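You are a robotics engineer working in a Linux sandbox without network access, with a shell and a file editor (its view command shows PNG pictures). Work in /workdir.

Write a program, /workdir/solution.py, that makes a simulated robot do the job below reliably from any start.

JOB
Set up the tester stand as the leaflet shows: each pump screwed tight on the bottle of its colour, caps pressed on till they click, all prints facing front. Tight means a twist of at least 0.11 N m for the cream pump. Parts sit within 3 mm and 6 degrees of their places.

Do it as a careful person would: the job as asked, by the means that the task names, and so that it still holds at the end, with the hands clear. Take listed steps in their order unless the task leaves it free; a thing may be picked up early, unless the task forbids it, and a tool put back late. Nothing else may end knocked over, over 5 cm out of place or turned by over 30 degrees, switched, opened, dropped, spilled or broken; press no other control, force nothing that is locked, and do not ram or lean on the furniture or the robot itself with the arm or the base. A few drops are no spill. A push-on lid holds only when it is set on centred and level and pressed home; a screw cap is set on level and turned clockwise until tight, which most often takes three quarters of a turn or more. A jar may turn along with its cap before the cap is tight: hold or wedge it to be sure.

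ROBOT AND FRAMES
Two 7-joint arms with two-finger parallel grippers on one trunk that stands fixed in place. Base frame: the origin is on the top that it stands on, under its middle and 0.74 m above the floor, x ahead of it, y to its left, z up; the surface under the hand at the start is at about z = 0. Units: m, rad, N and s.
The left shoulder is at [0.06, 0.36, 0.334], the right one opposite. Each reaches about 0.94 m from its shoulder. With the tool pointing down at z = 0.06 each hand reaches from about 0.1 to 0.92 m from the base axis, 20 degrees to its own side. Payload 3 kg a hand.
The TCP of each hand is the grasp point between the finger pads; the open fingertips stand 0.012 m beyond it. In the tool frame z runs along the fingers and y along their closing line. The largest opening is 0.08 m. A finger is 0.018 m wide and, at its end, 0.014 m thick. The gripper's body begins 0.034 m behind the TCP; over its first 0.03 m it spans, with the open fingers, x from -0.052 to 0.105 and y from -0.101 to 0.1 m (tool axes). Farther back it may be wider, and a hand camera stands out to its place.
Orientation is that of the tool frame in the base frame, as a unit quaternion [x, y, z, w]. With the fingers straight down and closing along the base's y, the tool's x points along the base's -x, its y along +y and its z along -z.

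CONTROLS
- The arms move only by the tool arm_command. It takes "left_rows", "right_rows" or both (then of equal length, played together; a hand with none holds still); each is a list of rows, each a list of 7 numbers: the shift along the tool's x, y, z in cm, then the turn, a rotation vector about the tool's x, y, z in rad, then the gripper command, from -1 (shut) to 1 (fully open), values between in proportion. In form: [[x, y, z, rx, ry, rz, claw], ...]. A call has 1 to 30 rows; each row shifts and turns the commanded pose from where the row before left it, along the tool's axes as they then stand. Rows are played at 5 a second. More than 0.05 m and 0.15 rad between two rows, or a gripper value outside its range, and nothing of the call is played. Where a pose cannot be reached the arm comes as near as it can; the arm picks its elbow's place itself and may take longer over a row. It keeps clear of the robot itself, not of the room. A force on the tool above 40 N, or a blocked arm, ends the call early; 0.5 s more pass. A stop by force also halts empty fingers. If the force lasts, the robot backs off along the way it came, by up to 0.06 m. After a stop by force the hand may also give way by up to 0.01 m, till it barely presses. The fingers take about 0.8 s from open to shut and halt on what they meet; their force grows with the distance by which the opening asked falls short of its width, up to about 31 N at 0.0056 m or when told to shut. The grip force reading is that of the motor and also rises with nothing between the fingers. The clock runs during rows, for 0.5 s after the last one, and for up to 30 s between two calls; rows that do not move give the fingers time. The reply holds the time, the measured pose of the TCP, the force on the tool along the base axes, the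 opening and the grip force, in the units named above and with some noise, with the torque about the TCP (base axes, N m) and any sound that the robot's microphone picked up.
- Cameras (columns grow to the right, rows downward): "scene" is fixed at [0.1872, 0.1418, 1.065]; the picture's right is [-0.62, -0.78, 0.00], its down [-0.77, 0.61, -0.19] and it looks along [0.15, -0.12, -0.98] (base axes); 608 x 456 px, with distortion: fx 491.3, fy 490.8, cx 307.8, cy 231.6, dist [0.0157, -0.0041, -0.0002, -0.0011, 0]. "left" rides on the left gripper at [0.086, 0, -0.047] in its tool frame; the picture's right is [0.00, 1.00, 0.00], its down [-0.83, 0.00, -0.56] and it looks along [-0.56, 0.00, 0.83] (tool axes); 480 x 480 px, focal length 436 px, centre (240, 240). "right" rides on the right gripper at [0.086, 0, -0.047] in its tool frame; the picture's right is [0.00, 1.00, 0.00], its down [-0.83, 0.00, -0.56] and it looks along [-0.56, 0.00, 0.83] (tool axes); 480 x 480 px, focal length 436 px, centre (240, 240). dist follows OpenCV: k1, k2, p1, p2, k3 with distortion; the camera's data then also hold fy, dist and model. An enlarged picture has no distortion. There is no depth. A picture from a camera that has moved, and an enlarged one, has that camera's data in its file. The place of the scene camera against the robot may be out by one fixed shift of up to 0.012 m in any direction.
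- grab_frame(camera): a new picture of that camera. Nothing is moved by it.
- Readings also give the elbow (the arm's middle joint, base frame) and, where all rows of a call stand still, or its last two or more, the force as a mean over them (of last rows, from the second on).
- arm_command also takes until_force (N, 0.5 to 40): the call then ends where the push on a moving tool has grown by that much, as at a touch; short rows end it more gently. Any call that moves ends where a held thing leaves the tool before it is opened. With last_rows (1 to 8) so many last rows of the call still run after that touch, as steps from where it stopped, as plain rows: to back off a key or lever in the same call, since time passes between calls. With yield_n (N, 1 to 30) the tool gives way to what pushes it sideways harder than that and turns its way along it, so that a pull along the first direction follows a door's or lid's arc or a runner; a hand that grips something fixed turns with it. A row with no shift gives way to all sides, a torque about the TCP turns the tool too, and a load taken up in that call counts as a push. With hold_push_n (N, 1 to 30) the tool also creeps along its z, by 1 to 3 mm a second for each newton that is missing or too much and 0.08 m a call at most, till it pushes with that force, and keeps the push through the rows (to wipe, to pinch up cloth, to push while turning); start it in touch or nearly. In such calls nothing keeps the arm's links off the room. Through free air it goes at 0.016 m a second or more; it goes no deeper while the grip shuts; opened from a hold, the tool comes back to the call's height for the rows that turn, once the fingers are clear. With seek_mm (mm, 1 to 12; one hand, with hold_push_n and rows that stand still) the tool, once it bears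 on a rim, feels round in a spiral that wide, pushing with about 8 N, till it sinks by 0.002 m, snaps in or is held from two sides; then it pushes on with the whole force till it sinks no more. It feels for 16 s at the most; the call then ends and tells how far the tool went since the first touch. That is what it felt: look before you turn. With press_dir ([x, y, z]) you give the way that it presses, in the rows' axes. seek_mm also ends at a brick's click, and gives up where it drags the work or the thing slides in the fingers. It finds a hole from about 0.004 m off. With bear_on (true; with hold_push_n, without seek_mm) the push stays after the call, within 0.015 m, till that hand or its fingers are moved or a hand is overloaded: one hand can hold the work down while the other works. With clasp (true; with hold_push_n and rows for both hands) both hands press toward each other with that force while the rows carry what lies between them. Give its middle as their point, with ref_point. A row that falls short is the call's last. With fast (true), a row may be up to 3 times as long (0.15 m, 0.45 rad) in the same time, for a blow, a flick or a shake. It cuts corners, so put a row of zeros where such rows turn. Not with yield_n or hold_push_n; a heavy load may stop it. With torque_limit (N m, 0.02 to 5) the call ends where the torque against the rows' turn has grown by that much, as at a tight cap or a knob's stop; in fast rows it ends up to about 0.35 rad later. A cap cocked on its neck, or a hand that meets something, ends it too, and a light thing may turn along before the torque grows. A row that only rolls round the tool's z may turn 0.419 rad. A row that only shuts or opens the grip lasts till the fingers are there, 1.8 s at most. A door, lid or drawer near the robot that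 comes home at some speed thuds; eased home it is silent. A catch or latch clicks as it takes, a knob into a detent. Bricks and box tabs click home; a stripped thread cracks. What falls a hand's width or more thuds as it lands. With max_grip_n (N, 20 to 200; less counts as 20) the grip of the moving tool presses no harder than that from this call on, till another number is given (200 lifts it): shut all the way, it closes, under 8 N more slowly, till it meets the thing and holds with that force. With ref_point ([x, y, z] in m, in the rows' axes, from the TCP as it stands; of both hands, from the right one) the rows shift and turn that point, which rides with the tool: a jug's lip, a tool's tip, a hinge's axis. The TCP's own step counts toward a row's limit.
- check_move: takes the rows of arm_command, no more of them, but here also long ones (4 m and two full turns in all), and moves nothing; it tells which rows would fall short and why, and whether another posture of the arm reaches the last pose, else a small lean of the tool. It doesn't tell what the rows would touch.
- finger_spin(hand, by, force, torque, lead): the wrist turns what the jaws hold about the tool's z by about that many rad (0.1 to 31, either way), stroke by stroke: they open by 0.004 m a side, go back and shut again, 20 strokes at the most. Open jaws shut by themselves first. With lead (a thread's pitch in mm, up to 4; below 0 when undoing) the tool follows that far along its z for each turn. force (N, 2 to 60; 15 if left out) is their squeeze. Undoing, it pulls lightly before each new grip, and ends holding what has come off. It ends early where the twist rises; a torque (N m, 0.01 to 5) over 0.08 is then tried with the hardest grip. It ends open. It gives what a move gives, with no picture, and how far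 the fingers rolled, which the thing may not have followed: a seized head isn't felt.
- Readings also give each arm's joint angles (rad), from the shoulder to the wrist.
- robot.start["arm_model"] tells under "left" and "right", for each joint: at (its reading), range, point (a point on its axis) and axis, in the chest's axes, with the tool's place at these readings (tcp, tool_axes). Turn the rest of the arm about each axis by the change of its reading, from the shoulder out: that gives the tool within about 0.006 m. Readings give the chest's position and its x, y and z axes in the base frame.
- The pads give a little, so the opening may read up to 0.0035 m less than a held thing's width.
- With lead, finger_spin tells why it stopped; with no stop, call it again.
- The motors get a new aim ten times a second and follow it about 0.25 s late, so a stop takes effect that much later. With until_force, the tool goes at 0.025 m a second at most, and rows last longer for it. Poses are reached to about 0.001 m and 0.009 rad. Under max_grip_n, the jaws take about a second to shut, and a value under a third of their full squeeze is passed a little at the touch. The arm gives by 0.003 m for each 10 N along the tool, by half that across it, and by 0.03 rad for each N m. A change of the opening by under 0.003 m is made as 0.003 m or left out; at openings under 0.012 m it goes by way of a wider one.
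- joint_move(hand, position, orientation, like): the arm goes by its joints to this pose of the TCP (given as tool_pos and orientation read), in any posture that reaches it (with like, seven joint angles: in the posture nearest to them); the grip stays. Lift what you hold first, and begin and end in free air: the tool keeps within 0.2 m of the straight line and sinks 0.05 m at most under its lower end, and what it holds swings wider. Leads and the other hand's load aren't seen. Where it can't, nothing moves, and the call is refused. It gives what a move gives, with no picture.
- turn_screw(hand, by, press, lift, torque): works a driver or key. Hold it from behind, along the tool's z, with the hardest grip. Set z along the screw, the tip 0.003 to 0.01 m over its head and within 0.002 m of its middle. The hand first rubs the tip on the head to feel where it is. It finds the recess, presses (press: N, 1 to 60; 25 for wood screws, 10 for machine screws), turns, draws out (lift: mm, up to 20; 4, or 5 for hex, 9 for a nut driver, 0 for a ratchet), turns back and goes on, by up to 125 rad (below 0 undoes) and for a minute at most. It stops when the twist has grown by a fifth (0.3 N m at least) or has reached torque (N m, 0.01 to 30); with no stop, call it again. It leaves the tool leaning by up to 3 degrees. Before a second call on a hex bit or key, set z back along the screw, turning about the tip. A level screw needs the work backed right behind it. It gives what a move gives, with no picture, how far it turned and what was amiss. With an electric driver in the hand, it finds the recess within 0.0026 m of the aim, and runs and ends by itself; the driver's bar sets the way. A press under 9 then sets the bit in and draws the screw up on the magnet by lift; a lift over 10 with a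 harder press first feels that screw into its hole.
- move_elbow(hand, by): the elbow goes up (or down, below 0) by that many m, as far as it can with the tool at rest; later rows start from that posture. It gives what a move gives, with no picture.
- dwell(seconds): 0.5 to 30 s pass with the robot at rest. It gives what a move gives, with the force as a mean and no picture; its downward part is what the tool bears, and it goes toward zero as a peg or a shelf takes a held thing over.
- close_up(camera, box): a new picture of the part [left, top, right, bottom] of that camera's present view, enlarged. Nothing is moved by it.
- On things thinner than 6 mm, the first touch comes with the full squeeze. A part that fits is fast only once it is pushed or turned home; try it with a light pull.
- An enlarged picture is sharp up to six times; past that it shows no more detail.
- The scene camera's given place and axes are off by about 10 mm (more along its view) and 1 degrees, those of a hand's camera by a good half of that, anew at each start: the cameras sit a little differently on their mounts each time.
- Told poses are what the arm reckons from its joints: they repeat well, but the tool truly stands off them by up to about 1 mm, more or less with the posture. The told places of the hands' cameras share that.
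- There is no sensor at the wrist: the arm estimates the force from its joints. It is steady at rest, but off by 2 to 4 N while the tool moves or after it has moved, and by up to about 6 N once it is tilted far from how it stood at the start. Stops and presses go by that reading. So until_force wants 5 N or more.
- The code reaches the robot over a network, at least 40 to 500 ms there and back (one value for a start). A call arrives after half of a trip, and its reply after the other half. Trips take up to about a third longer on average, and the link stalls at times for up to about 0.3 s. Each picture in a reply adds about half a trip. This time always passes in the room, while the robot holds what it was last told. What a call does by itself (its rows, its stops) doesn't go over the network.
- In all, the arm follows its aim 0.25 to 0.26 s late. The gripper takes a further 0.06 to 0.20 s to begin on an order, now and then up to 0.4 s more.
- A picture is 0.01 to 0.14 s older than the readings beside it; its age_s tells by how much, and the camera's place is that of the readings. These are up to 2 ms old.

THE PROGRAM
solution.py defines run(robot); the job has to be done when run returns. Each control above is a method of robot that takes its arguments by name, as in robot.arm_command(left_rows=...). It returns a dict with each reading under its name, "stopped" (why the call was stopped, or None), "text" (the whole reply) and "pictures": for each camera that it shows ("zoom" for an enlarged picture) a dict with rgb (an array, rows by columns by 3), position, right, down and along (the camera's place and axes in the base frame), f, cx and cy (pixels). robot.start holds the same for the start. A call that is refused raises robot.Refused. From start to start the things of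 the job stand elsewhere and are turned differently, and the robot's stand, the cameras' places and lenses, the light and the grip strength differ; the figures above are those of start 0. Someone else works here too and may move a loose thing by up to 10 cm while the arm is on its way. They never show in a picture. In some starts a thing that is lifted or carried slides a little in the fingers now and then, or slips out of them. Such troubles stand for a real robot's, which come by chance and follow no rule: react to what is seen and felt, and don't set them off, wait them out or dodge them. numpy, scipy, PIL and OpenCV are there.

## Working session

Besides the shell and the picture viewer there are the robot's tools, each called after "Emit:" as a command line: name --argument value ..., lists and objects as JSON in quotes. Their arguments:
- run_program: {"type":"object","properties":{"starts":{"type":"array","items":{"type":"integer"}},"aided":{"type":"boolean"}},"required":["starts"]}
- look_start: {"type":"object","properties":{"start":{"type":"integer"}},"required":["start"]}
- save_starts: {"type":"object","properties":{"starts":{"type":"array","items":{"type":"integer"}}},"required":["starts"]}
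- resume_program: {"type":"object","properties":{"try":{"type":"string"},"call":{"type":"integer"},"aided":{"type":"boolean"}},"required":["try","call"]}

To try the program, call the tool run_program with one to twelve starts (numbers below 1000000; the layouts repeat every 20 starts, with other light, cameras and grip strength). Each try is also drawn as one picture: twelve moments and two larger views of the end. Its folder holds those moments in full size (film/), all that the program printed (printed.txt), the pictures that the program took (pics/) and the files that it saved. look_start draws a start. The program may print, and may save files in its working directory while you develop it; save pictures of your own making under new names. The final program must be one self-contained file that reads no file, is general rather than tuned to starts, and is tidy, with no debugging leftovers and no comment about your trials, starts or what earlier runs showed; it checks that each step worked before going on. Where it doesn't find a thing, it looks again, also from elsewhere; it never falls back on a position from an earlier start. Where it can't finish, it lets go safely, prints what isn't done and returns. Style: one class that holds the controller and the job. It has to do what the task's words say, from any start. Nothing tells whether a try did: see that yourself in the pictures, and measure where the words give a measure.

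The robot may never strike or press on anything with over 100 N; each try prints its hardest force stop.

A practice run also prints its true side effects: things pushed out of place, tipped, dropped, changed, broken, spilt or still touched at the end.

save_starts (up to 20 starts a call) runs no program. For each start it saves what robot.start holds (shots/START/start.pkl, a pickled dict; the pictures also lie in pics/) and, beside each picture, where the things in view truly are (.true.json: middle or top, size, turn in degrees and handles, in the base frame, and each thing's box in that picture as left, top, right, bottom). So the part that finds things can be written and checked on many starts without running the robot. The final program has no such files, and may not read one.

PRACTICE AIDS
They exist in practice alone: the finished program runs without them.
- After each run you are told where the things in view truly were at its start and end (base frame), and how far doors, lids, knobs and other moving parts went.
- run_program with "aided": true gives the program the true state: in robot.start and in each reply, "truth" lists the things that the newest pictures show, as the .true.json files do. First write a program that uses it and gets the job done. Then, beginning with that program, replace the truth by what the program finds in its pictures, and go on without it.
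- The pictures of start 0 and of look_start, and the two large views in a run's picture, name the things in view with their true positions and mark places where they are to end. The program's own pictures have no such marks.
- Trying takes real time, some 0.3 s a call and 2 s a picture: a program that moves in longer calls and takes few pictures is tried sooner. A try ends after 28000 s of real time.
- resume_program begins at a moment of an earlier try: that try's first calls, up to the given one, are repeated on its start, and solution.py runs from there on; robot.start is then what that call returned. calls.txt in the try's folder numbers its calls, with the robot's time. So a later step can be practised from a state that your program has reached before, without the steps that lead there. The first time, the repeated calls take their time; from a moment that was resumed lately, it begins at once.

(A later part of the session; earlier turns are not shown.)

```bash
cd /workdir && cat src/10_head.py src/90_run.py
```

```text
"""Sets up the hand-cream tester stand in the order of its leaflet.

Every part is found in the hand cameras by fitting a model of its shape, and is
measured again in the fingers before it is set in. Poses are 4 x 4 matrices in
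the base frame. A part's own frame has its origin under its middle, z up and
its print toward -y; the stand's frame has y toward the wall.
"""
from contextlib import contextmanager, suppress
from functools import cache, partial
from itertools import product
from types import SimpleNamespace as Record

import cv2
import numpy as np
from scipy.ndimage import gaussian_filter1d
from scipy.spatial.distance import cdist
from scipy.spatial.transform import Rotation

HANDS = ("left", "right")
COLOURS = ("green", "pink", "orange")  # from the left, as the leaflet shows them
MM = 0.001
DEGREE = np.pi / 180
X, Y, UP = np.eye(3)


def frame(place=(0, 0, 0), turn=(0, 0, 0)):
    """A pose from a place and a rotation vector."""
    pose = np.eye(4)
    pose[:3, :3] = Rotation.from_rotvec(turn).as_matrix()
    pose[:3, 3] = place
    return pose


def shift(x=0.0, y=0.0, z=0.0):
    return frame((x, y, z))


def spin(x=0.0, y=0.0, z=0.0):
    return frame(turn=(x, y, z))


def inverse(pose):
    return np.linalg.inv(pose)


def apply(pose, points):
    return points @ np.swapaxes(pose[..., :3, :3], -1, -2) + pose[..., None, :3, 3]


def turn_of(pose):
    return Rotation.from_matrix(pose[..., :3, :3]).as_rotvec()


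def yaw_of(pose):
    return np.arctan2(pose[1, 0], pose[0, 0])


def tilt_of(pose):
    return np.arccos(np.clip(pose[2, 2], -1, 1))


def upright(pose):
    return pose[2, 2] > 0.8


def upper_side(pose):
    """The one of a pose's six sides that faces upward most."""
    axis = np.eye(3)[abs(pose[2, :3]).argmax()]
    return axis * np.sign(pose[2, :3] @ axis)


def length(vectors):
    return np.linalg.norm(vectors, axis=-1)


def unit(vectors):
    return vectors / (length(vectors)[..., None] + 1e-12)


def ramp(value, low, high):
    return np.clip((value - low) / (high - low), 0, 1)


def raised(rise, step, height):
    """The shift up to a height along a way that rises so, with a step aside at its lower end."""
    return shift(*rise * height + step * ramp(height, 0, 0.03))


def grid(xs, ys, zs, radius=0.0):
    """Balls (x, y, z, radius) on a grid; mm in, m out."""
    return np.array([(*point, radius) for point in product(xs, ys, zs)], float) * MM


def box(half_x, half_y, low, high, x=0.0, y=0.0):
    """The two far corners of a box; mm in, m out."""
    return np.array([(x - half_x, y - half_y, low), (x + half_x, y + half_y, high)]) * MM


def rounded(corners, radius):
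    """Points whose hull is the box with its edges rounded by radius (mm)."""
    ways = unit(np.array([w for w in product((0, 0.5, 1), repeat=3) if max(w) == 1]))
    middle, half = corners.mean(0), (corners[1] - corners[0]) / 2 - radius * MM
    return np.concatenate([middle + np.array(sign) * (half + ways * radius * MM)
                           for sign in product((-1, 1), repeat=3)])


def circle(radius, z, count=32):
    angle = np.linspace(0, 2 * np.pi, count, endpoint=False)
    return np.stack([radius * np.cos(angle), radius * np.sin(angle), np.full(count, z)], 1) * MM


def drum(radius, low, high, bevel=0.0):
    """Points whose hull is an upright cylinder with a bevelled top (mm)."""
    return np.concatenate([circle(radius, low), circle(radius, high - bevel),
                           circle(radius - bevel, high)])


def rim(corners):
    """The top edge of a box, as a loop of points."""
    (x0, y0, _), (x1, y1, z) = corners
    return np.array([(x0, y0, z), (x1, y0, z), (x1, y1, z), (x0, y1, z)])


def strokes(loop, facing, step=5, closed=True):
    """Rows of (point, direction, facing) along a line of points; step in mm."""
    rows = []
    for start, end in zip(loop, np.roll(loop, -1, 0) if closed else loop[1:]):
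        count = max(1, int(length(end - start) / (step * MM)))
        parts = (np.arange(count) + 1) / (count + 1)
        rows += [(start + (end - start) * part, unit(end - start), facing) for part in parts]
    return np.array(rows)


def shape(hulls, boxes, lines=(), rests=(UP,), turns=1, shades=(), patches=None, twins=()):
    """A part's model: convex pieces for its outline, boxes for clearance and hiding, lines that
    show on it, the sides it can have up, how many yaws to try, boxes for what stands on it, the
    pieces that show its colour, if not all do, and the axes of half turns that leave it alike."""
    points = np.concatenate(patches or hulls or boxes)
    extent, centre = np.ptp(points, axis=0), np.mean(boxes[0], 0)
    return Record(hulls=hulls, boxes=np.array(boxes), rests=rests, turns=turns,
                  shades=np.reshape(shades, (-1, 2, 3)), patches=patches or hulls,
                  round=turns == 1 and bool(hulls),
                  lines=np.concatenate(lines) if lines else np.zeros((0, 3, 3)),
                  corners=np.array([corner for part in boxes for corner in product(*part.T)]),
                  twins=[np.eye(4)] + [frame(centre, np.pi * axis) @ shift(*-centre) for axis in twins],
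                  middle=points.min(0) + extent / 2, size=length(extent), area=np.prod(np.sort(extent)[1:]))


def resting(model, up):
    """The pose in which a part has one side up, with its middle over the table's origin."""
    pose = frame(turn=Rotation.align_vectors([UP], [up])[0].as_rotvec())
    x, y, _ = apply(pose, model.middle[None])[0]
    return shift(-x, -y, -apply(pose, model.corners)[:, 2].min()) @ pose


def stand_shape():
    wells = [(x, 0, 24.5, 18.5, 27.6, 21.6, 36) for x in (-85, 0, 85)]
    wells += [(0, -54, 62, 12, 64.6, 14.6, 20), (0, 60, 102, 3.8, 106.6, 8.4, 34)]
    plate = box(135, 75, 0, 12)
    hulls, boxes, lines = [rounded(plate, 2)], [plate, box(158, 12, 0, 8)], []
    for x, y, in_x, in_y, out_x, out_y, top in wells:
        outer = box(out_x, out_y, 12, top, x, y)
        hulls.append(rounded(outer, 0))
        lines += [strokes(rim(outer), UP), strokes(rim(box(in_x, in_y, 12, top, x, y)), UP)]
        for side in (-1, 1):
            boxes.append(box((out_x - in_x) / 2, out_y, 0, top, x + side * (out_x + in_x) / 2, y))
            boxes.append(box(out_x, (out_y - in_y) / 2, 0, top, x, y + side * (out_y + in_y) / 2))
    return shape(hulls, boxes, lines, turns=9)


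def askew_in_slot(depth):
    """Poses of the card with one corner on a slot's floor and its lower edge on the slot's end."""
    return [shift(side * (0.102 - run)) @ spin(y=-side * np.arctan2(depth, run)) @ shift(side * 0.1)
            for run, side in product(np.arange(0.2, 0.1, -0.004), (1, -1))]


def about(axis, angles):
    """Rotation matrices about one axis."""
    angles, cross = np.asarray(angles, float)[..., None, None], np.cross(np.eye(3), axis)
    return np.eye(3) + np.sin(angles) * cross + (1 - np.cos(angles)) * (cross @ cross)


def turned(rotations, vectors):
    return np.einsum("...ij,...j->...i", rotations, vectors)


def undone(rotations):
    return np.swapaxes(rotations, -1, -2)


def angle_about(axis, source, target):
    """The turn about an axis that takes source toward target."""
    return np.arctan2(np.cross(source, target) @ axis,
                      (source * target).sum(-1) - (source @ axis) * (target @ axis))


def two_angles(outer, inner, source, target, sign):
    """The turns about two square axes that take source to target, and whether they exist."""
    first, second = target @ outer, source @ inner
    rest = (source * source).sum(-1) - first ** 2 - second ** 2
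    between = (first[..., None] * outer + second[..., None] * inner
               + (sign * np.sqrt(np.maximum(rest, 0)))[..., None] * np.cross(outer, inner))
    return angle_about(outer, between, target), angle_about(inner, source, between), rest >= 0


def pointing(yaw, pitch=0.0):
    """The tool pointing down, its camera toward yaw + 180 degrees; a pitch above 0
    swings the fingers away from the camera's side."""
    return spin(z=yaw) @ spin(y=np.pi - pitch)


def tip_depth(lean):
    """How far a fingertip's lowest edge lies under the TCP when the hand leans."""
    return 0.012 * np.cos(lean) + 0.009 * np.sin(lean)


def touching(yaw, pitch):
    """The tool pose that puts the lowest edge of the shut fingers on the origin."""
    return pointing(yaw, pitch) @ shift(-0.007 * np.sign(pitch), 0, -tip_depth(0))


ROOM = [box(303, 115, 119, 142, y=318),  # the leaflet's shelf, two walls and a shelving unit
        box(1500, 50, 0, 1500, y=470), box(50, 1500, 0, 1500, x=-1130), box(200, 800, 0, 1500, -940, -1330)]
RACK = [box(90, 35, 0, 8), box(84, 22, 66, 74), box(4, 22, 8, 66, -80), box(4, 22, 8, 66, 80)]
REST = [box(110, 30, 0, 8), box(106.6, 8.4, 8, 32)]
PUMP = [drum(14, 0, 16, 0.5), drum(10, 16, 24, 1), drum(7.4, 24, 40, 1.3)]
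SHAPES = {
    "stand": stand_shape(),
    "room": shape([], ROOM),
    "leaflet": shape([], [box(258, 6, 0, 315)]),
    "rest": shape([rounded(part, 0.5) for part in REST], REST, turns=9, shades=[box(100, 2, 32, 188)]),
    "rack": shape([rounded(part, 1) for part in RACK], RACK, turns=9, shades=[box(69, 14, 74, 114)]),
    "bottle": shape([rounded(box(21.9, 15.9, -0.3, 82.2), 5.2), np.vstack([drum(9.8, 82, 92), circle(9, 95)])],
                    [box(22, 16, 0, 82), box(10, 10, 82, 95)],
                    [strokes(circle(7.5, 95, 24), UP)], (UP, Y, X), 7, twins=[UP]),
    "pump": shape(PUMP + [drum(1.9, -60.5, 0), np.vstack([drum(4, -10, 0), circle(1.9, -16)])],
                  [box(14, 14, 0, 16), box(10, 10, 16, 24), box(7.5, 7.5, 24, 40), box(2, 2, -60, 0)],
                  rests=(X, unit(X - 0.29 * UP)), patches=PUMP),
    "cap": shape([drum(13.5, 0, 29, 1.3)], [box(13.5, 13.5, 0, 29)], rests=(UP, X), twins=[Y],
                 patches=[np.vstack([drum(13.5, 0, 5), drum(13.5, 24, 29, 1.3)])]),
    "block": shape([rounded(box(60, 10, 0, 26), 1)], [box(60, 10, 0, 26)], rests=(UP, Y, X), turns=11,
                   twins=[UP, Y, X]),
    "card": shape([rounded(box(100, 2, 0, 180), 0)], [box(100, 2, 0, 180)], rests=(), turns=2, twins=[UP]),
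}
HOLDERS = {"pump": ("rack", [shift(x, 0, 0.074) for x in (-0.055, 0, 0.055)]),
           "card": ("rest", [shift(z=0.008)])}
# What tells a part from its twins: points on its print or its opening, and the way they face.
MARKS = {"bottle": (grid(range(-14, 15, 4), [-16], range(34, 70, 4))[:, :3], -Y),
         "cap": (np.vstack([circle(11.8, 0), circle(6, 0)]), -UP),
         "block": (grid(range(-46, 47), [-10], (7, 8.5, 10, 14, 15.5, 17))[:, :3], -Y),
         "card": (grid(range(-90, 91, 10), [-2], range(124, 176, 10))[:, :3], -Y)}
LOOSE = (0.03, 0.03, 1e-6, 1e-6, 1e-6, 0.5)  # how far a fit may shift and turn a standing thing
ASKEW = (0.01, 0.01, 0.008, 0.15, 0.15, 0.15)
NEAR = (0.005, 0.005, 1e-6, 1e-6, 1e-6, 0.1)
LEVEL = (0.002, 0.002, 1e-6, 1e-6, 1e-6, 1e-6)
LEANING = (0.001, 0.0003, 1e-6, 0.02, 1e-6, 0.002)
EDGE_ERROR = 0.0003  # how far glints may move all edges of a thing in or out
MOUNT_ERROR, ARM_ERROR = np.repeat([0.007, 0.007], 3), np.repeat([0.0005, 0.001], 3)

# The hand without its fingers, as balls in the tool frame.
HAND = np.concatenate([
    grid((-9, 9), range(-95, 96, 10), [-43], 9), grid((-9, 9), range(-92, 93, 13), [-60], 12),
    grid([0], range(-80, 81, 20), [-88], 25), grid([-38], (-5, 5), (-57, -70), 16),
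    grid([60], [0], [-85], 20), grid([0], [0], (-135, -175), 50),
    grid([0], (-78, 72), [-135], 28), grid([92], [0], [-64], 32)])
# A finger's balls: their x, how far they lie outside its pad, their z and their radius.
FINGER = (((-7, 7), 2, [10], 2), ((-7, 7), 12, [10], 2), ((-3, 3), 6, (6, -2), 6), ([0], 9.5, [-12], 9.5),
          ([0], 14, [-25], 13))
POLE = np.concatenate([
    grid((-90, -55, -20, 15, 47), [0], [105], 37), grid([0], [0], (20, 55), 57),
    np.linspace((-0.008, 0, 0.1, 0.04), (-0.19, 0, 1.0, 0.04), 18)])
LEVERS = np.array([0.6, 0.6, 0.4, 0.5, 0.25, 0.3, 0.15])  # how far each joint moves the arm, m per rad
CAMERA_PLACE, CAMERA_PITCH = np.array([0.086, 0, -0.047]), 34 * DEGREE
OPEN, ROUND_COLLAR = 0.08, 0.044  # openings of the fingers


def handling(grips, pitches, clear, hover, rim, spare, rests_at=0, aim=0, ahead=0):
    """How a kind of part is handled (mm, degrees): its grips as (x, height, yaw), how the hand
    may lean, how far it must be lifted, the height over its seat at which it is last measured,
    how far it sinks past the last rim, how far each finger opens there, how far over its seat it
    first comes to rest, how far down it is felt for that, and how far beyond the TCP leaning
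    fingers cross its axis."""
    return Record(grips=grips, pitches=pitches, clear=clear * MM, hover=hover * MM, rim=rim * MM,
                  spare=spare * MM, rests_at=rests_at * MM, aim=aim * MM, ahead=ahead * MM)


HANDLING = {
    "bottle": handling([(0, 72, yaw) for yaw in (0, 90, 180, 270)], (0, 15, 30, 45, 60), 55, 30, 24, 5),
    "pump": handling([(0, 14.5, 0)], (0, 15, 20, 25, 35, 45), 90, 80, 5, 7, rests_at=8, aim=6, ahead=9),
    "cap": handling([(0, 20, 0)], (0, 15, 22, 30, 45, 53), 50, 30, 5, 17, rests_at=1.8, aim=1.4),
    "block": handling([(*grip, yaw) for grip in ((-42.5, 26), (42.5, 26), (0, 26), (0, 16)) for yaw in (0, 180)],
                      (0, 15, 30, 45), 50, 14, 6, 3),
    "card": handling([(x, 170, yaw) for x in (0, -30, 30, -55, 55, -80, 80) for yaw in (0, 180)],
                     (0, 15), 55, 30, 24, 1.7, aim=-8),
}
HIGH, TALLEST = 0.135, 0.19  # heights that clear all on the table but the card, and the card too
IN_HAND = (0.004, 0.001, 0.004, 0.004, 0.08, 0.004)  # how a held part may slide, in the tool's axes
# The finished bottles leave the hand no room over the price slot, so the block goes in
# leaning on its front edge and tips back when it is let go.
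BLOCK_LEAN = shift(y=-0.0082) @ spin(x=20 * DEGREE) @ shift(y=0.01)
PITCH_OF_THREAD, TWIST, STROKE = 3.0, 0.18, 2.3  # mm, N m, rad
STRAIGHT = partial(raised, UP, 0)
TRIES = 16


def run(robot):
    undone = TesterStandJob(robot).work()
    print(f"Not done: {'; '.join(undone)}." if undone else "The tester stand is set up.")
```

```bash
cd /workdir && cat src/40_job.py
```

```text
    # Finding a thing again

    def middle(self, thing):
        return apply(thing.pose, thing.shape.middle[None])[0]

    def gone(self, thing, views):
        """Whether the pictures show a thing's place without it; if it is there, its pose is refined."""
        return self.support(thing, views, thing.pose)[1] > 15 and not self.confirm(thing, views)

    def search(self, thing, views=()):
        """Finds a thing that has moved, and whatever moved with it: near its last place, or anywhere."""
        self.lose(thing)
        views, self.floor = list(views), TALLEST if thing.kind == "card" else HIGH - 0.015
        try:
            for leans in () if thing.last_seen is None else ((0, 15), (30, 40), (45, 55)):
                views += self.look_at(thing.last_seen, 0.38, leans=leans)
                if leans[0]:
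                    for other in self.things.values():
                        if other.colour and not other.stage and other.pose is not None and self.gone(other, views):
                            self.lose(other)
                    self.take_stock(views)
                    if not self.missing():
                        return
            self.survey()
        finally:
            self.floor = 0.0
        if thing.pose is None:
            raise Setback(f"the {thing.name} was not found")

    def inspect(self, thing):
        """Looks at a thing's faces till it is clear which of them bears its mark."""
        if thing.pose is None:
            self.search(thing)
        for sides in ((0, 180), (0, -30, 30), (150, 180, 210), (-45, 45), (135, 225)):
            if self.certainty(thing) > 0.8:
                return
            points, normal = MARKS[thing.kind]
            x, y, z = thing.pose[:3, :3] @ normal
            angles = ({"leans": (0, 20)} if abs(z) > 0.7 else
                      {"leans": (50, 35), "headings": np.arctan2(-y, -x) + np.array(sides) * DEGREE})
            views = self.look_at(apply(thing.pose, points).mean(0), 0.2 + thing.shape.size / 2, thing=thing, **angles)
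            if self.gone(thing, views):
                self.search(thing, views)
            else:
                self.read_mark(thing, views)

    # Choosing grasps

    @staticmethod
    def grip_width(thing, grasp):
        return np.ptp(thing.shape.boxes[0], axis=0)[abs(grasp[:3, 1]).argmax()]

    @staticmethod
    def across(thing):
        """The level axis of a fallen part along which the fingers can close on it."""
        extent = np.ptp(thing.shape.boxes[0], axis=0)
        return next(axis for axis in (Y, X, UP) if abs(thing.pose[2, :3] @ axis) < 0.72 and extent @ axis < 0.05)

    def grasps(self, thing, goal):
        """Sets of tool poses in a part's frame, with their lean, that take it as it lies and
        can set it down with the side goal up."""
        kind = HANDLING[thing.kind]
        if upright(thing.pose):
            for lean in kind.pitches:
                higher = tip_depth(lean * DEGREE) - tip_depth(0)
                yield lean, [shift(x * MM - kind.ahead * np.sin(pitch * DEGREE), 0, height * MM + higher)
                             @ pointing(yaw * DEGREE, pitch * DEGREE)
                             for (x, height, yaw), pitch in product(kind.grips, {lean, -lean})]
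            return
        across, up, (low, high) = self.across(thing), thing.pose[2, :3], thing.shape.boxes[0]
        up = unit(up - across * (up @ across))
        swing = angle_about(across, up, goal)
        if abs(goal @ across) > 0.5 or abs(swing) > 2.2:
            return
        for lean in (45, 35, 55, 25) if abs(swing) > 0.8 else (0, 20, -20, 35, -35, 50, -50):
            back = about(across, np.copysign(1, swing) * lean * DEGREE) @ up
            point = (low + high) / 2
            for side in {tuple(np.round(up)), tuple(np.round(goal))}:
                half = np.abs(side) @ (high - low) / 2
                lowest = tip_depth(np.arccos(np.clip(back @ side, 0, 1))) + 0.0025 - kind.rests_at * (side[2] > 0)
                point = point + np.multiply(side, max(half - tip_depth(0), lowest - half))
            yield abs(lean), [frame(point, turn_of(np.column_stack([np.cross(back, line), line, -back])))
                              for line in (across, -across)]

    def rough_grasps(self, thing):
        """Grasps that merely get hold of a thing in an awkward place, the surest first. Each comes
        with the turn that the closing fingers give the thing, and with how far they must open."""
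        low, high = thing.shape.boxes[0]
        half, found = (high - low) / 2, []
        for across in np.eye(3)[(abs(thing.pose[2, :3]) < 0.72) & (half < 0.025)]:
            up = unit(thing.pose[2, :3] * (1 - across))
            along = np.eye(3)[(half * (1 - across)).argmax()]
            reach = half @ along - 0.009
            for skew, roll in product((0, -25, 25, -45, 45), (0, -20, 20, -32, 32)):
                twist = spin(z=skew * DEGREE) @ spin(x=roll * DEGREE)
                spare = (half @ across + 0.01 * np.sqrt(1 - twist[1, 1] ** 2)) / twist[1, 1] - half @ across + 0.005
                costs, grasps = [], []
                for pitch, line in product(range(-60, 61, 15), (across, -across)):
                    back = about(across, pitch * DEGREE) @ up
                    turn = frame(turn=turn_of(np.column_stack([np.cross(back, line), line, -back])))
                    for off, out in product(np.linspace(-reach, reach, int(reach / 0.006) * 2 + 3)[1:-1],
                                            (0.002, 0.007) if thing.shape.round else (0.002, 0.007, 0.013)):
                        costs.append((abs(skew) + abs(roll) + abs(pitch) / 2) / 10 + abs(off) / 0.03 + out / 0.01)
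                        grasps.append(shift(*low + half + off * along + out * back) @ turn)
                hand, grasps = self.hand_balls(2 * (half @ across + spare)), np.array(grasps)
                gaps = self.room_gaps(apply(thing.pose @ grasps @ twist, hand[:, :3]), hand[:, 3], floor=0).min(1)
                costs = costs + 500 * np.maximum(0.004 - gaps, 0) + self.random.random(len(gaps))
                found += [(costs[k], grasps[k], grasps[k] @ twist @ inverse(grasps[k]), spare)
                          for k in np.argsort(costs) if gaps[k] > 0.001 and half @ across + spare < OPEN / 2][:12]
        return [choice[1:] for choice in sorted(found, key=lambda choice: choice[0])]

    def carrying_height(self, thing, tool, loaded, over=STRAIGHT):
        """How far a hand lifts a thing from this tool pose: just till it has room all round,
        so that a fall does little harm. The wide card goes over the other things."""
        heights = (HIGH if thing.kind == "card" else HANDLING[thing.kind].clear) + np.arange(0.01, 0.12, 0.01)
        line = np.array([over(z) @ tool for z in heights])
        gaps = self.room_gaps(apply(line, loaded[:, :3]), loaded[:, 3], [thing]).min(1)
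        return heights[np.minimum(gaps, 0.045).argmax()]

    def access(self, arm, thing, pose, grasp, spare, skip=(), taking=False):
        """The best way for an arm to bring a grasp down on a thing in this pose, with the
        fingers so much wider than it; None if there is none. It comes straight down; to take
        the thing, also slanted along the fingers or, into a holder, with a small step."""
        kind, other = HANDLING[thing.kind], self.other(arm)
        opening = self.grip_width(thing, grasp) + 2 * spare
        hand, loaded = self.hand_balls(opening), self.hand_balls(opening, thing, grasp)
        spins = thing.shape.round and abs(pose[2, 2]) > 0.98
        turns = np.array([spin(z=yaw * DEGREE) for yaw in range(0, 360 if spins else 1, 10)])
        gaps = self.room_gaps(apply(pose @ turns @ grasp, hand[:, :3]), hand[:, 3], [thing, *skip]).min(1)
        bottom, load, ways = apply(pose, thing.shape.corners)[:, 2].min(), loaded[len(hand):], []
        for tier, high in enumerate((max(HIGH - bottom, kind.clear + 0.03), HIGH + 0.035 - bottom, kind.clear)):
            for turn, bent in product(turns[gaps > 0.001], {False, taking}):
                tool = pose @ turn @ grasp
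                top = high if tier or taking else min(high, self.carrying_height(thing, tool, loaded))
                over = partial(raised, tool[:3, 2] / min(tool[2, 2], -0.5) if bent and not skip else UP,
                               -0.005 * self.stand.pose[:3, 1] * (bent and bool(skip)))
                line = np.array([over(z) @ tool for z in np.linspace(top, 0, 17)])
                gap, zone = self.hand_gaps(line, hand, [thing, *skip])
                if gap < 0.001 or zone < -0.015 - self.leeway(arm) or self.hand_gaps(line[-1:], HAND)[0] < 0.001:
                    continue
                free = self.room_gaps(apply(line, load[:, :3]), load[:, 3], [thing, *skip], within=0.0)
                scrape = (free[-1].min() - free.min()) * taking
                found = scrape < 0.005 and self.best_posture(arm, line[::4], loaded, [thing],
                                                             None if other.load else self.parking(other))
                if found:
                    cost = (found[0] + 250 * max(0.012 - min(gap, zone), 0) + 3 * (zone < 0)
                            + 1000 * (scrape + max(0.004 - gap, 0)) + tier / 2 + bent)
                    ways.append(Record(cost=cost, posture=found[1], spot=pose, turn=turn, over=over, top=top,
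                                       opening=opening, gap=gap))
            if ways:
                return min(ways, key=lambda way: way.cost)
        return None

    def way_in(self, thing, seat, base, arm, grasp):
        return self.access(arm, thing, seat, grasp, HANDLING[thing.kind].spare, [] if base is self.stand else [base])

    def plan(self, thing, onward, goal=UP):
        """The arm, the grasp and the way down to a thing, or None. onward gives the way to its
        next place, if any, for an arm and a grasp; there it will have the side goal up."""
        plans, held_by = [], []
        if thing.kind in HOLDERS and upright(thing.pose):
            held_by = [self.things[HOLDERS[thing.kind][0]]]
        for lean, grasps in self.grasps(thing, goal):
            for arm, grasp in product(self.arms.values(), grasps):
                take = self.access(arm, thing, thing.pose, grasp, 0.011, held_by, taking=True)
                if not take or take.gap < 0.006:
                    narrow = self.access(arm, thing, thing.pose, grasp, 0.004, held_by, taking=True)
                    take = narrow if narrow and (not take or narrow.gap > take.gap + 0.001) else take
                give = take and (onward(arm, grasp) if onward else take)
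                if give:
                    cost = (take.cost + give.cost + 0.5 * abs(take.posture - give.posture) @ LEVERS
                            + (abs(grasp[0, 3]) + grasp[2, 3] * (thing.kind == "block")) / 0.04
                            + 0.6 * (arm is not self.active) + lean / 12 * upright(thing.pose))
                    plans.append((cost, arm, grasp, take))
            if plans and min(plan[0] for plan in plans) < 5.5 + lean / 8:
                break
        return min(plans, key=lambda plan: plan[0])[1:] if plans else None

    def rough_plan(self, thing, onward):
        """As plan, for a thing that none of the usual grasps reaches."""
        for grasp, turn, spare in self.rough_grasps(thing):
            ways = [(arm, self.access(arm, thing, thing.pose @ turn, grasp, spare, taking=True))
                    for arm in self.arms.values()]
            for arm, way in sorted((found for found in ways if found[1]), key=lambda found: found[1].cost):
                if onward(arm, grasp):
                    way.turn = turn @ way.turn
                    return arm, grasp, way
        return None

    # Taking and setting down

    def take(self, thing, arm, grasp, way):
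        """Picks a thing up, after looking at it from above and from close by."""
        self.take_turn(arm, way.posture)
        self.set_fingers(arm, way.opening)
        views = []
        near = apply(thing.pose, thing.shape.corners)[:, 2].max() - (thing.pose @ grasp)[2, 3] + 0.025
        for height in (way.top, min(near, way.top)):
            if views:
                self.approach(arm, way.over(height) @ thing.pose @ way.turn @ grasp, thing)
            views.append(self.snapshot(arm.hand))
            if self.gone(thing, views[-1:]) or self.gone(thing, views):
                self.lose(thing)
                raise Setback(f"the {thing.name} is no longer where it was seen")
        self.settle(arm, way.over(height) @ thing.pose @ way.turn @ grasp)
        arm.origin, way.spot, self.clicked = way, thing.pose, False
        self.grip(arm, thing, thing.pose @ way.turn, grasp)
        self.lift(arm, way)

    def grip(self, arm, thing, pose, grasp):
        """Goes down round a thing and closes the fingers on it."""
        self.approach(arm, pose @ grasp, thing)
        self.settle(arm, pose @ grasp)
        for _ in range(2):
            self.set_fingers(arm, 0.0)
            if -0.0037 < self.width(arm) - self.grip_width(thing, grasp) < 0.002:
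                break
        else:
            self.lose(thing)
            raise Setback(f"the fingers did not close on the {thing.name}")
        off = inverse(self.tool(arm)) @ pose @ grasp
        arm.load, arm.grasp = thing, grasp @ shift(-off[0, 3], 0, -off[2, 3])
        arm.held_width, arm.firm_grasp = self.width(arm), arm.grasp

    def lift(self, arm, way):
        start = self.tool(arm)
        if self.blocked(arm, way.over(0.03) @ start, force=15):
            thing, arm.load = arm.load, None
            self.lose(thing)
            raise Setback(f"the {thing.name} is stuck")
        height = self.carrying_height(arm.load, start, self.carried_by(arm), way.over)
        self.glide(arm, way.over(min(height, way.top)) @ start)

    def side_view(self, arm):
        """A list with the other hand's picture of the held part; empty if it cannot see it."""
        other, thing = self.other(arm), arm.load
        if self.active is other:
            return [self.snapshot(other.hand)]
        across = np.arctan2(*self.tool(arm)[1::-1, 1])
        for angles, distance in (((0, 20, 40) if thing.kind == "card" else (35, 55), 0.22), ((10, 25, 45), 0.28)):
            headings = across + np.add.outer(np.outer(angles, (1, -1)), (0, 180)).ravel() * DEGREE
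            if views := self.look_at(thing.pose[:3, 3], distance + thing.shape.size / 2, [other],
                                     leans=(65, 50), thing=thing, headings=headings):
                return views
        return []

    def measure_slide(self, arm, views):
        """Finds how the held part lies in the fingers; a small slide is likelier than a large one."""
        thing, tool, fits = arm.load, self.tool(arm), []
        reaches = (-0.003, -0.002, 0, 0) if thing.kind == "card" else (0.005, 0.003, -0.002, -0.001, 0, 0)
        for aside, down, turn in product((0, -0.005, 0.005), (0, 0.005), np.array((0, -0.008, 0.008)) / thing.shape.size):
            pose = shift(z=-down) @ tool @ frame(aside * X, turn * Y) @ inverse(arm.firm_grasp)
            pose = self.fit(thing, views, pose, IN_HAND, reaches, tool)
            slide = inverse(tool) @ pose @ arm.firm_grasp
            merit = np.mean([self.merit(thing, [view], pose) for view in views])
            fits.append((merit - length(slide[:3, 3]) / 0.07 - length(turn_of(slide)) / 2, pose))
        score, pose = max(fits, key=lambda fit: fit[0])
        if score < 0.25:
            raise Setback(f"the {thing.name} cannot be made out in the fingers")
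        arm.grasp = arm.firm_grasp = inverse(pose) @ tool

    def measure_load(self, arm, base):
        """Measures the held part, and tells where this arm's camera sees the thing under it.
        That camera shows a slide but hardly its extent, and the card only edge-on: then the
        other hand looks from the side."""
        thing, tool, views = arm.load, self.tool(arm), [self.snapshot(arm.hand)]
        seen, firm = self.refit(base, views), tool @ inverse(arm.firm_grasp)
        pose = self.fit(thing, views, firm, LEVEL, (0.004, 0.002, -0.002, -0.0015, -0.001, 0, 0))
        slide = length((pose - firm)[:3, 3] @ tool[:3, :3] * [1, 0.5, 1])
        snug = thing.kind != "card" and self.snugness(thing, views, pose, 0.0005) > 0.5
        side_views = [] if snug and slide < 0.0016 else self.side_view(arm)
        if snug and slide < 0.003 and not side_views:
            arm.grasp = inverse(pose) @ tool
        else:
            for view in side_views:
                view.error = inverse(self.eye(view)) @ seen @ inverse(self.refit(base, [view])) @ self.eye(view)
                views.append(view)
            self.measure_slide(arm, views)
        thing.pose = self.tool(arm) @ inverse(arm.grasp)
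        return seen

    def hover(self, arm, seat, base):
        """Brings the held part down to just over its seat, measuring on the way. Gives the
        way taken and the seat as this arm has to aim at it."""
        thing = arm.load
        for _ in range(4):
            way, planned = self.way_in(thing, seat, base, arm, arm.grasp), arm.grasp
            if not way:
                raise NoWay(f"the {thing.name} cannot be set in as it lies in the fingers")
            self.take_turn(arm, way.posture)
            target = seat @ way.turn
            for height in (way.top, HANDLING[thing.kind].hover):
                self.approach(arm, shift(z=height) @ target @ arm.grasp)
                seen = self.measure_load(arm, base) @ inverse(base.pose) @ seat
                target = shift(*(seen - seat)[:3, 3]) @ seat @ way.turn
                slide = inverse(planned) @ arm.grasp
                if length(slide[:3, 3]) > 0.004 or length(turn_of(slide)) > 0.05:
                    self.rise(arm, way.top - height)
                    break
            else:
                self.settle(arm, shift(z=height) @ target @ arm.grasp, inverse(arm.grasp)[:3, 3])
                return way, target
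        raise Setback(f"the {thing.name} keeps sliding in the fingers")

    def set_in(self, arm, seat, base):
        """Lowers the held part till it rests in its seat. If it catches on the rim, it is lifted
        a little and tried again, and then all round that place."""
        thing, kind = arm.load, HANDLING[arm.load.kind]
        way, target = self.hover(arm, seat, base)
        over_rim = shift(z=kind.rests_at + kind.rim + 0.004)
        self.approach(arm, over_rim @ target @ arm.grasp)
        for aside in np.vstack([circle(0, 0, 2), circle(1.6, 0, 6)]):
            tool = shift(*aside) @ target @ arm.grasp
            self.settle(arm, over_rim @ tool, inverse(arm.grasp)[:3, 3])
            self.glide(arm, shift(z=kind.aim) @ tool, 0.002, touch=8)
            if thing.pose[2, 3] - seat[2, 3] - kind.rests_at < min(kind.rim / 2, 0.005):
                return way
        raise Setback(f"the {thing.name} does not go into its seat")

    def clings(self, arm, thing):
        """Whether a thing has gone along with one of the opening fingers."""
        return self.snugness(thing, [self.snapshot(arm.hand)], thing.pose, MM) < 0.5

    def let_go(self, arm, way):
        """Opens the fingers and rises; gives pictures of the part from close by and from above.
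        Fingers to which a light cap clings shut and open again."""
        thing, arm.load, views, start = arm.load, None, [], self.tool(arm)
        for again in range(4):
            if again:
                self.set_fingers(arm, 0.0)
            self.set_fingers(arm, way.opening)
            self.play(arm, [np.zeros(6)] * 2)
            if not (thing and thing.kind == "cap" and self.clings(arm, thing)):
                break
        for height in (0.04, way.top):
            self.glide(arm, way.over(height) @ start)
            views.append(self.snapshot(arm.hand))
        return views

    def set_down(self, arm, way):
        """Sets the held part on a spot, where it has to be looked for afresh."""
        thing, tool = arm.load, way.spot @ way.turn @ arm.grasp
        self.take_turn(arm, way.posture)
        self.settle(arm, way.over(way.top) @ tool, inverse(arm.grasp)[:3, 3])
        self.approach(arm, way.over(0.03) @ tool)
        self.glide(arm, shift(z=-0.002) @ tool, 0.003, touch=6)
        if self.tool(arm)[2, 3] > tool[2, 3] + 0.012:
            raise Setback(f"the {thing.name} cannot be set down")
        self.let_go(arm, way)
        self.lose(thing)

    # Moving a part that cannot go straight to its seat

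    @contextmanager
    def imagining(self, poses):
        """Lets the planner see things, given by name, in other poses."""
        before = {name: self.things[name].pose for name in poses}
        try:
            for name, pose in poses.items():
                self.things[name].pose = pose
            yield
        finally:
            for name, pose in before.items():
                self.things[name].pose = pose

    def free_room(self, thing, poses):
        """How far a thing in each of these poses is from other things, the robot's bases and
        the ends of the table."""
        room = self.room_gaps(apply(poses, thing.shape.corners), 0.0, [thing], within=0.1).min(1)
        places = apply(poses, thing.shape.middle[None])[:, 0] * [1, 1, 0]
        for base, radius in ((0, 0.14), *((arm.base, 0.17) for arm in self.arms.values())):
            room = np.minimum(room, (length(places - base) - radius) * 0.7)
        x, y, _ = apply(inverse(self.stand.pose), places).T
        return np.minimum.reduce([room, 0.66 - abs(x), y + 0.38, 0.22 - y])

    def free_spots(self, thing, rest):
        """Frames on the table before the stand with room for a thing that lies so, the roomiest first."""
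        yaws = (0,) if thing.shape.round and abs(rest[2, 2]) > 0.98 else range(0, 360, 45)
        spots = self.stand.pose @ np.array([frame((x, y, 0), yaw * DEGREE * UP) for x, y, yaw in product(
            np.arange(-0.55, 0.56, 0.05), np.arange(-0.33, 0.13, 0.05), yaws)])
        room = self.free_room(thing, spots @ rest)
        detour = sum(length(spots[:, :3, 3] - other.pose[:3, 3]) for other in (thing, self.stand))
        order = np.argsort(0.04 * detour - room + 0.01 * self.random.random(len(room)))
        return spots[order[room[order] > 0.012]]

    def quarter_turns(self, thing):
        """The sides of a fallen part to turn upward next. A cap may be let go short of that, and tip."""
        if upright(thing.pose):
            return []
        up = upper_side(thing.pose)
        side = np.cross(self.across(thing), up)
        sides = [UP] if abs(side[2]) > 0.5 else [side, -side]
        if thing.kind == "cap":
            sides += [unit(side + 0.36 * up) for side in sides]
        return [] if thing.kind == "pump" else sides

    def plan_move(self, thing, goal, onward, later, rough):
        """A plan to set a thing down with the side goal up, on a spot from which it can go on
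        once the things in later stand as given there; with the way down to that spot."""
        rest = resting(thing.shape, goal)
        spots = self.free_spots(thing, rest)

        @cache
        def leads_on(index):
            with self.imagining({**later, thing.name: spots[index] @ resting(thing.shape, np.round(goal))}):
                return bool(any(self.plan(thing, None, side) for side in self.quarter_turns(thing))
                            or self.plan(thing, onward))

        def way_down(arm, grasp):
            best = None
            for index in np.flatnonzero(length(spots[:, :3, 3] - arm.base) < 0.7)[:100]:
                way = self.access(arm, thing, spots[index] @ rest, grasp, 0.008)
                if way and (not best or way.cost < best.cost - 1) and leads_on(index):
                    best = way
                if best and best.cost < 4:
                    break
            return best

        plan = self.plan(thing, way_down, goal) or (rough and self.rough_plan(thing, way_down))
        return plan and (*plan, way_down(*plan[:2]))

    def drag_ways(self, thing):
        """Level shifts that take a thing past all others to more room, the best first."""
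        low, high = thing.shape.boxes[0]
        body = apply(thing.pose, (low + high) / 2 + 0.42 * (high - low) * np.array(
            list(product(np.linspace(-1, 1, 5), repeat=3))))
        body = body[self.room_gaps(body, 0.0, [thing]) > 0] + 0.002 * UP
        ways = np.concatenate([circle(far, 0, 24) for far in (40, 80, 130, 190, 260)])
        gains = self.free_room(thing, np.array([shift(*way) for way in ways]) @ thing.pose)
        gains -= self.free_room(thing, thing.pose[None])
        return [ways[index] for index in np.argsort(0.15 * length(ways) - gains) if gains[index] > 0.005
                and self.room_gaps(body + np.linspace(0, ways[index], 60)[:, None], 0.0, [thing]).min() > 0]

    def way_up(self, thing, touch):
        """The least gap of shut fingers that leave a thing's top, straight up or slanted, and the pose
        in which they are then clear of all."""
        hand, height, ways = self.hand_balls(0.0), max(HIGH - touch[2, 3], 0.04), []
        for rise in (UP, touch[:3, 2] / touch[2, 2], UP - 0.5 * self.stand.pose[:3, 1]):
            over = shift(*rise * height) @ touch
            ways.append((min(0.012, *self.hand_gaps(np.linspace(over, touch, 13), hand, [thing])), over))
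        return max(ways, key=lambda way: way[0])

    def drag_holds(self, thing):
        """Tool poses that put the shut fingers on a thing's top, as (cost, pose over it, pose), the best first."""
        low, high = thing.shape.boxes[0]
        half, hand, holds = (high - low) / 2, self.hand_balls(0.0), []
        along = np.eye(3)[half.argmax()] * (half.max() - 0.006)
        for part, yaw, pitch in product((0, 0.6, -0.6, 1, -1), range(0, 360, 10), range(-64, 65, 8)):
            top = apply(thing.pose, (low + half + part * along)[None])[0]
            top[2] += (half / (abs(thing.pose[2, :3]) + 1e-9)).min()
            touch = shift(*top) @ touching(yaw * DEGREE, pitch * DEGREE)
            if min(self.hand_gaps(touch[None], hand, [thing])) > 0.002:
                gap, over = self.way_up(thing, touch)
                holds += [(abs(pitch) / 15 + abs(part) - 400 * gap, over, touch)] if gap > 0.002 else []
        return sorted(holds, key=lambda hold: hold[0] + self.random.random())[:200]

    def plan_drag(self, thing):
        """The arm, its posture and the tool's poses to drag a thing by its top: over it, on it,
        at the way's end and over that. None if there is no such way."""
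        hand, holds = self.hand_balls(0.0), self.drag_holds(thing)
        for way in self.drag_ways(thing)[:40]:
            plans = []
            for cost, over, touch in holds:
                end = shift(*way) @ touch
                if len(plans) < 6 and min(self.hand_gaps(np.linspace(touch, end, 16), hand, [thing])) > 0.002:
                    gap, away = self.way_up(thing, end)
                    poses = [over, touch, end, away]
                    line = np.linspace(poses[:-1], poses[1:], 3, endpoint=False, axis=1).reshape(-1, 4, 4)
                    for arm in self.arms.values() if gap > 0.002 else ():
                        found = self.best_posture(arm, line, hand, [thing], self.parking(self.other(arm)))
                        plans += [(found[0] + cost, arm, found[1], poses)] if found else []
            if plans:
                return min(plans, key=lambda plan: plan[0])[1:]
        return None

    def drag(self, thing, arm, posture, poses):
        """Presses lightly on a thing with shut fingers and draws it along."""
        over, touch, end, away = poses
        self.take_turn(arm, posture)
        self.set_fingers(arm, 0.0)
        self.lose(thing)
        near = shift(*unit((over - touch)[:3, 3]) * 0.006) @ touch
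        self.approach(arm, near)
        self.settle(arm, near)
        if not self.glide(arm, touch + (touch - near), 0.0005, touch=6):
            raise Setback(f"the fingers do not feel the {thing.name}")
        thing.last_seen = thing.last_seen + (end - touch)[:3, 3] / 2
        end[2, 3] = self.tool(arm)[2, 3]
        press = [np.append(-0.0005 * touch[2, :3], np.zeros(3))] * 5
        try:
            self.play(arm, press + self.steps_to(arm, end, 0.005), until_force=25)
        finally:
            arm.above = self.way_up(thing, self.tool(arm))[1]
        self.glide(arm, arm.above)

    def relocate(self, thing, onward, later):
        """Turns a thing toward upright, or else carries or drags it to a better spot."""
        loose, same = thing.kind not in HOLDERS or not upright(thing.pose), upper_side(thing.pose)
        for goal in (*self.quarter_turns(thing), same) if loose else ():
            plan = self.plan_move(thing, goal, onward, later, rough=goal is same)
            if plan:
                arm, grasp, way, way_down = plan
                self.take(thing, arm, grasp, way)
                return self.set_down(arm, way_down)
        plan = loose and self.plan_drag(thing)
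        if not plan:
            self.lose(thing)
            raise NoWay(f"no arm can move the {thing.name}")
        return self.drag(thing, *plan)

    def fetch(self, thing, onward):
        """Picks a thing up so that it can go to its seat; gives the arm that holds it."""
        for _ in range(5):
            self.inspect(thing)
            plan = self.certainty(thing) > 0.2 and self.plan(thing, onward)
            if plan:
                self.take(thing, *plan)
                return plan[0]
            self.relocate(thing, onward, {})
        raise Setback(f"the {thing.name} does not come to lie as it is needed")
```

```bash
cd /workdir && cat src/50_steps.py
```

```text
    # The steps of the leaflet

    @staticmethod
    def first_rest(thing):
        """Where a part comes to rest in its seat, before it is screwed or pressed home."""
        return thing.seat @ shift(z=HANDLING[thing.kind].rests_at)

    @staticmethod
    def in_place(thing, pose, tilt=1.8):
        if thing.seat is None or pose is None:
            return False
        off = inverse(thing.seat) @ pose
        return (length(off[:2, 3]) < 0.004 and -0.003 < off[2, 3] < HANDLING[thing.kind].rests_at + 0.003
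                and tilt_of(off) < tilt * DEGREE and (thing.shape.round or abs(yaw_of(off)) < 5 * DEGREE))

    def check_seat(self, thing, views, seat):
        """Sees that a part that was let go stands upright where it should."""
        thing.pose = seat
        if thing.kind == "card":
            seen = self.refit(self.stand, views) @ inverse(self.stand.pose)
            pose = self.refined(thing, views, seen @ seat)
        else:
            seen, pose = np.eye(4), self.refit(thing, views, (0.002, 0.002, 1e-6, 1e-6, 1e-6, 0.03))
        thing.pose = inverse(seen) @ pose
        coloured = thing.kind == "pump" or self.credit(thing, views, pose) > 0.2  # a pump has its bottle's colour
        if self.snugness(thing, views, pose, EDGE_ERROR) < 0.62 or not coloured:
            self.lose(thing)
        if not self.in_place(thing, thing.pose):
            thing.stage = 0
            raise Setback(f"the {thing.name} does not sit in its place")
        thing.pose = seat

    def straighten(self, card):
        """Rights a card that leans in its slot, by shutting the fingers on its top."""
        with self.imagining({card.name: card.seat}):
            plan = self.plan(card, None)
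        if not plan:
            raise NoWay("no hand can right the card")
        arm, grasp, way = plan
        self.take_turn(arm, way.posture)
        self.set_fingers(arm, way.opening)
        seen = self.refit(self.stand, [self.snapshot(arm.hand)]) @ inverse(self.stand.pose)
        way.opening = self.grip_width(card, grasp) + 2 * HANDLING["card"].spare
        self.approach(arm, way.over(0.035) @ seen @ card.seat @ grasp, card)
        self.grip(arm, card, seen @ card.seat, grasp)
        self.check_seat(card, self.let_go(arm, way), card.seat)

    def install(self, thing, base, entry=np.eye(4)):
        """Brings a part to its seat on a base, which it enters in the pose entry."""
        arm = next((arm for arm in self.arms.values() if arm.load is thing), None)
        if not arm:
            self.inspect(thing)
            if self.in_place(thing, thing.pose):
                return
            if thing.kind == "card" and self.in_place(thing, thing.pose, tilt=5):
                self.straighten(thing)
                return
            arm = self.fetch(thing, partial(self.way_in, thing, thing.seat @ entry, base))
        views = self.let_go(arm, self.set_in(arm, thing.seat @ entry, base))
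        self.check_seat(thing, views, self.first_rest(thing))

    def plan_press(self, cap):
        """The arm, the tool's pose and the way that put the shut fingers' lowest edge on a cap."""
        for lean in (0, 15, 30, 45):
            plans = []
            for arm, pitch in product(self.arms.values(), {lean, -lean}):
                touch = shift(z=cap.shape.boxes[0, 1, 2]) @ touching(0, pitch * DEGREE)
                way = self.access(arm, cap, cap.pose, touch, -self.grip_width(cap, touch) / 2)
                if way:
                    plans.append((way.cost + 1.5 * (arm is not self.active), arm, cap.pose @ way.turn @ touch, way))
            if plans:
                return min(plans, key=lambda plan: plan[0])[1:]
        raise NoWay("no hand can press the cap")

    def press_home(self, cap):
        """Presses a cap down with shut fingers, a little at a time, till it clicks."""
        if not self.clicked:
            arm, touch, way = self.plan_press(cap)
            self.take_turn(arm, way.posture)
            self.set_fingers(arm, 0.0)
            self.approach(arm, shift(z=0.015) @ touch, cap)
            self.settle(arm, shift(z=0.015) @ touch)
            self.glide(arm, shift(z=0.002) @ touch, 0.005, touch=8)
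            for _ in range(22):
                if self.clicked or self.readings[f"{arm.hand}_contact_force"][2] > 35:
                    break
                self.play(arm, [np.append(-0.001 * touch[2, :3], np.zeros(3))])
            self.glide(arm, shift(z=way.top) @ touch)
        if not self.clicked:
            self.lose(cap)
            raise Setback("a cap did not click")
        cap.pose = cap.seat

    def plan_strokes(self, pump):
        """The arm, its posture over a pump, and the arc through which the hand can turn there."""
        grip, step = pump.seat @ shift(z=HANDLING["pump"].grips[0][1] * MM), 10 * DEGREE
        bottle, hand = self.things[f"{pump.colour} bottle"], self.hand_balls(ROUND_COLLAR)
        poses = np.array([shift(*grip[:3, 3]) @ pointing(-index * step) for index in range(36)])
        heights = np.array([shift(z=z) for z in (0, 0.03, 0.06)])
        gaps = np.array([min(self.hand_gaps(heights @ pose, hand, [pump, bottle])) for pose in poses])
        plans = []
        for arm, first in product(self.arms.values(), range(0, 36, 2)):
            free = np.cumprod(np.roll(gaps, -first) > 0.004).sum()
            arc, sense = min(STROKE, (free - 2) * step), -np.sign(arm.base[1])

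            def lack(postures):
                end = postures[:, 6] + sense * arc
                return 20 * np.maximum(np.maximum(arm.limits[6, 0] - end, end - arm.limits[6, 1]) + 0.45, 0)

            line = [shift(z=z) @ poses[first] for z in (0.08, 0.04, 0)]
            found = arc > 0.3 and self.best_posture(arm, line, hand, [], self.parking(self.other(arm)), lack)
            if found:
                plans.append((found[0] + 8 / arc + 0.6 * (arm is not self.active), arm, found[1], line[-1], arc))
        if not plans:
            raise NoWay(f"no hand can turn the {pump.name}")
        return min(plans, key=lambda plan: plan[0])[1:]

    def tighten(self, pump):
        """Screws a pump down stroke by stroke, till the twist rises."""
        arm, posture, lowest, arc = self.plan_strokes(pump)
        self.take_turn(arm, posture)
        self.set_fingers(arm, ROUND_COLLAR)
        lowest[:2, 3] = self.refit(pump, [self.snapshot(arm.hand)])[:2, 3]
        above, lead = pump.pose[2, 3] - pump.seat[2, 3], PITCH_OF_THREAD * MM / (2 * np.pi)
        self.approach(arm, shift(z=above) @ lowest, pump)
        for _ in range(int(24 / arc)):
            self.settle(arm, shift(z=max(above, arc * lead)) @ lowest)
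            reply = self.call("finger_spin", hand=arm.hand, by=arc, force=20, torque=TWIST, lead=PITCH_OF_THREAD)
            above = max(above - reply["fingers rolled"] * lead, 0)
            pump.pose = pump.seat @ shift(z=above)
            tight = "torque" in (reply["stopped"] or "")
            self.set_fingers(arm, ROUND_COLLAR)
            if tight:
                break
            back = turn_of(inverse(self.tool(arm)) @ lowest)[2]
            self.play(arm, [np.array([0, 0, 0, 0, 0, back / 7])] * 7)
        self.check_seat(pump, self.let_go(arm, Record(opening=ROUND_COLLAR, top=0.08, over=STRAIGHT)), pump.seat)
        if not tight:
            raise Setback(f"the {pump.name} does not come tight")

    def prepare(self, stand):
        """Finds the stand, calibrates the hands' cameras on it and surveys the table."""
        self.find_stand()
        arms = sorted(self.arms.values(), key=lambda arm: -length(arm.base - stand.pose[:3, 3]))
        self.survey([view for arm in arms for view in self.calibrate(arm)])
        self.floor = 0.0

    def free_block(self, stand):
        """Moves the price block now if the filled stand would leave no way to fetch it."""
        block = self.things["block"]
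        onward = partial(self.way_in, block, block.seat @ BLOCK_LEAN, stand)
        later = {name: thing.seat for name, thing in self.things.items() if thing.kind in ("bottle", "pump", "cap")}
        for _ in range(8):
            self.inspect(block)
            with self.imagining(later):
                if self.certainty(block) > 0.2 and upright(block.pose) and self.plan(block, onward):
                    return
            try:
                self.relocate(block, onward, later)
            except NoWay:
                return

    def review(self):
        """Looks at the finished stand from the front; names the parts that do not look right."""
        views = self.look_at(self.stand.pose[:3, 3] + 0.08 * UP, 0.4, leans=(55, 45), thing=self.stand,
                             headings=yaw_of(self.stand.pose) + np.array((90, 70, 110, 50, 130)) * DEGREE)
        return [f"the {thing.name} as the leaflet shows it" for thing in self.things.values() for view in views
                if thing.kind in MARKS and (self.snugness(thing, views, thing.seat, MM) < 0.4
                                            or self.mark_shows(thing, view, thing.seat) < -0.35)]

    def steps(self):
        """The leaflet's steps: what each achieves, for which thing, the stage that the thing
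        has then reached, and how."""
        things = self.things

        def step(aim, name, stage, action, *details):
            return Record(aim=aim, thing=things[name], stage=stage, tries=0,
                          action=partial(action, things[name], *details))

        steps = [step("a survey of the table", "stand", 1, self.prepare),
                 step("a clear way to the price block", "stand", 2, self.free_block)]
        steps += [step(f"the {colour} bottle in its socket", f"{colour} bottle", 1, self.install, self.stand)
                  for colour in COLOURS]
        for colour in COLOURS:
            pump = f"{colour} pump"
            steps += [step(f"the {pump} on its bottle", pump, 1, self.install, things[f"{colour} bottle"]),
                      step(f"the {pump} screwed tight", pump, 2, self.tighten)]
        for number, colour in enumerate(COLOURS, 1):
            steps += [step(f"a cap on the {colour} pump", f"cap {number}", 1, self.install, things[f"{colour} pump"]),
                      step(f"the {colour} pump's cap pressed home", f"cap {number}", 2, self.press_home)]
        return steps + [step("the price block in its slot", "block", 1, self.install, self.stand, BLOCK_LEAN),
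                        step("the card in its slot", "card", 1, self.install, self.stand)]

    # Keeping going

    def back_out(self):
        """Takes each hand back up the way it came; an empty one opens a little first."""
        for arm in self.arms.values():
            if arm.above is not None and length((arm.above - self.tool(arm))[:3, 3]) > 0.01:
                if not arm.load:
                    self.set_fingers(arm, max(arm.opening, self.width(arm) + 0.008))
                self.glide(arm, arm.above)

    def put_back(self, keep=None):
        """Returns what the hands hold to where it was taken, but for the thing to keep."""
        for arm in self.arms.values():
            if arm.load and arm.load is not keep:
                self.set_down(arm, arm.origin)

    def attempt(self, step):
        """Tries a step once. A part that keeps failing to go in is taken afresh now and then."""
        step.tries += 1
        try:
            self.put_back(step.thing if step.tries % 4 else None)
            step.action()
            step.thing.stage = step.stage
        except (Setback, self.robot.Refused) as setback:
            print(f"Setback: {setback}.")
            with suppress(Setback, self.robot.Refused):
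                self.back_out()

    def withdraw(self):
        """Frees the hands and takes them away from the work."""
        with suppress(Setback, self.robot.Refused):
            self.put_back()
        for arm in self.arms.values():
            with suppress(Setback, self.robot.Refused):
                if arm.load:
                    self.glide(arm, shift(z=-self.tool(arm)[2, 3]) @ self.tool(arm), 0.005, touch=6)
                    self.let_go(arm, Record(opening=self.width(arm) + 0.016, top=HIGH, over=STRAIGHT))
                if self.stand.stage:
                    self.travel(arm, self.parking(arm))

    def work(self):
        """Does the job, and tells what is left undone."""
        steps = self.steps()
        while (undone := [step for step in steps if step.thing.stage < step.stage]) and undone[0].tries < TRIES:
            self.attempt(undone[0])
        faults = [step.aim for step in undone]
        with suppress(Setback, self.robot.Refused):
            faults = faults or self.review()
        self.withdraw()
        return faults
```

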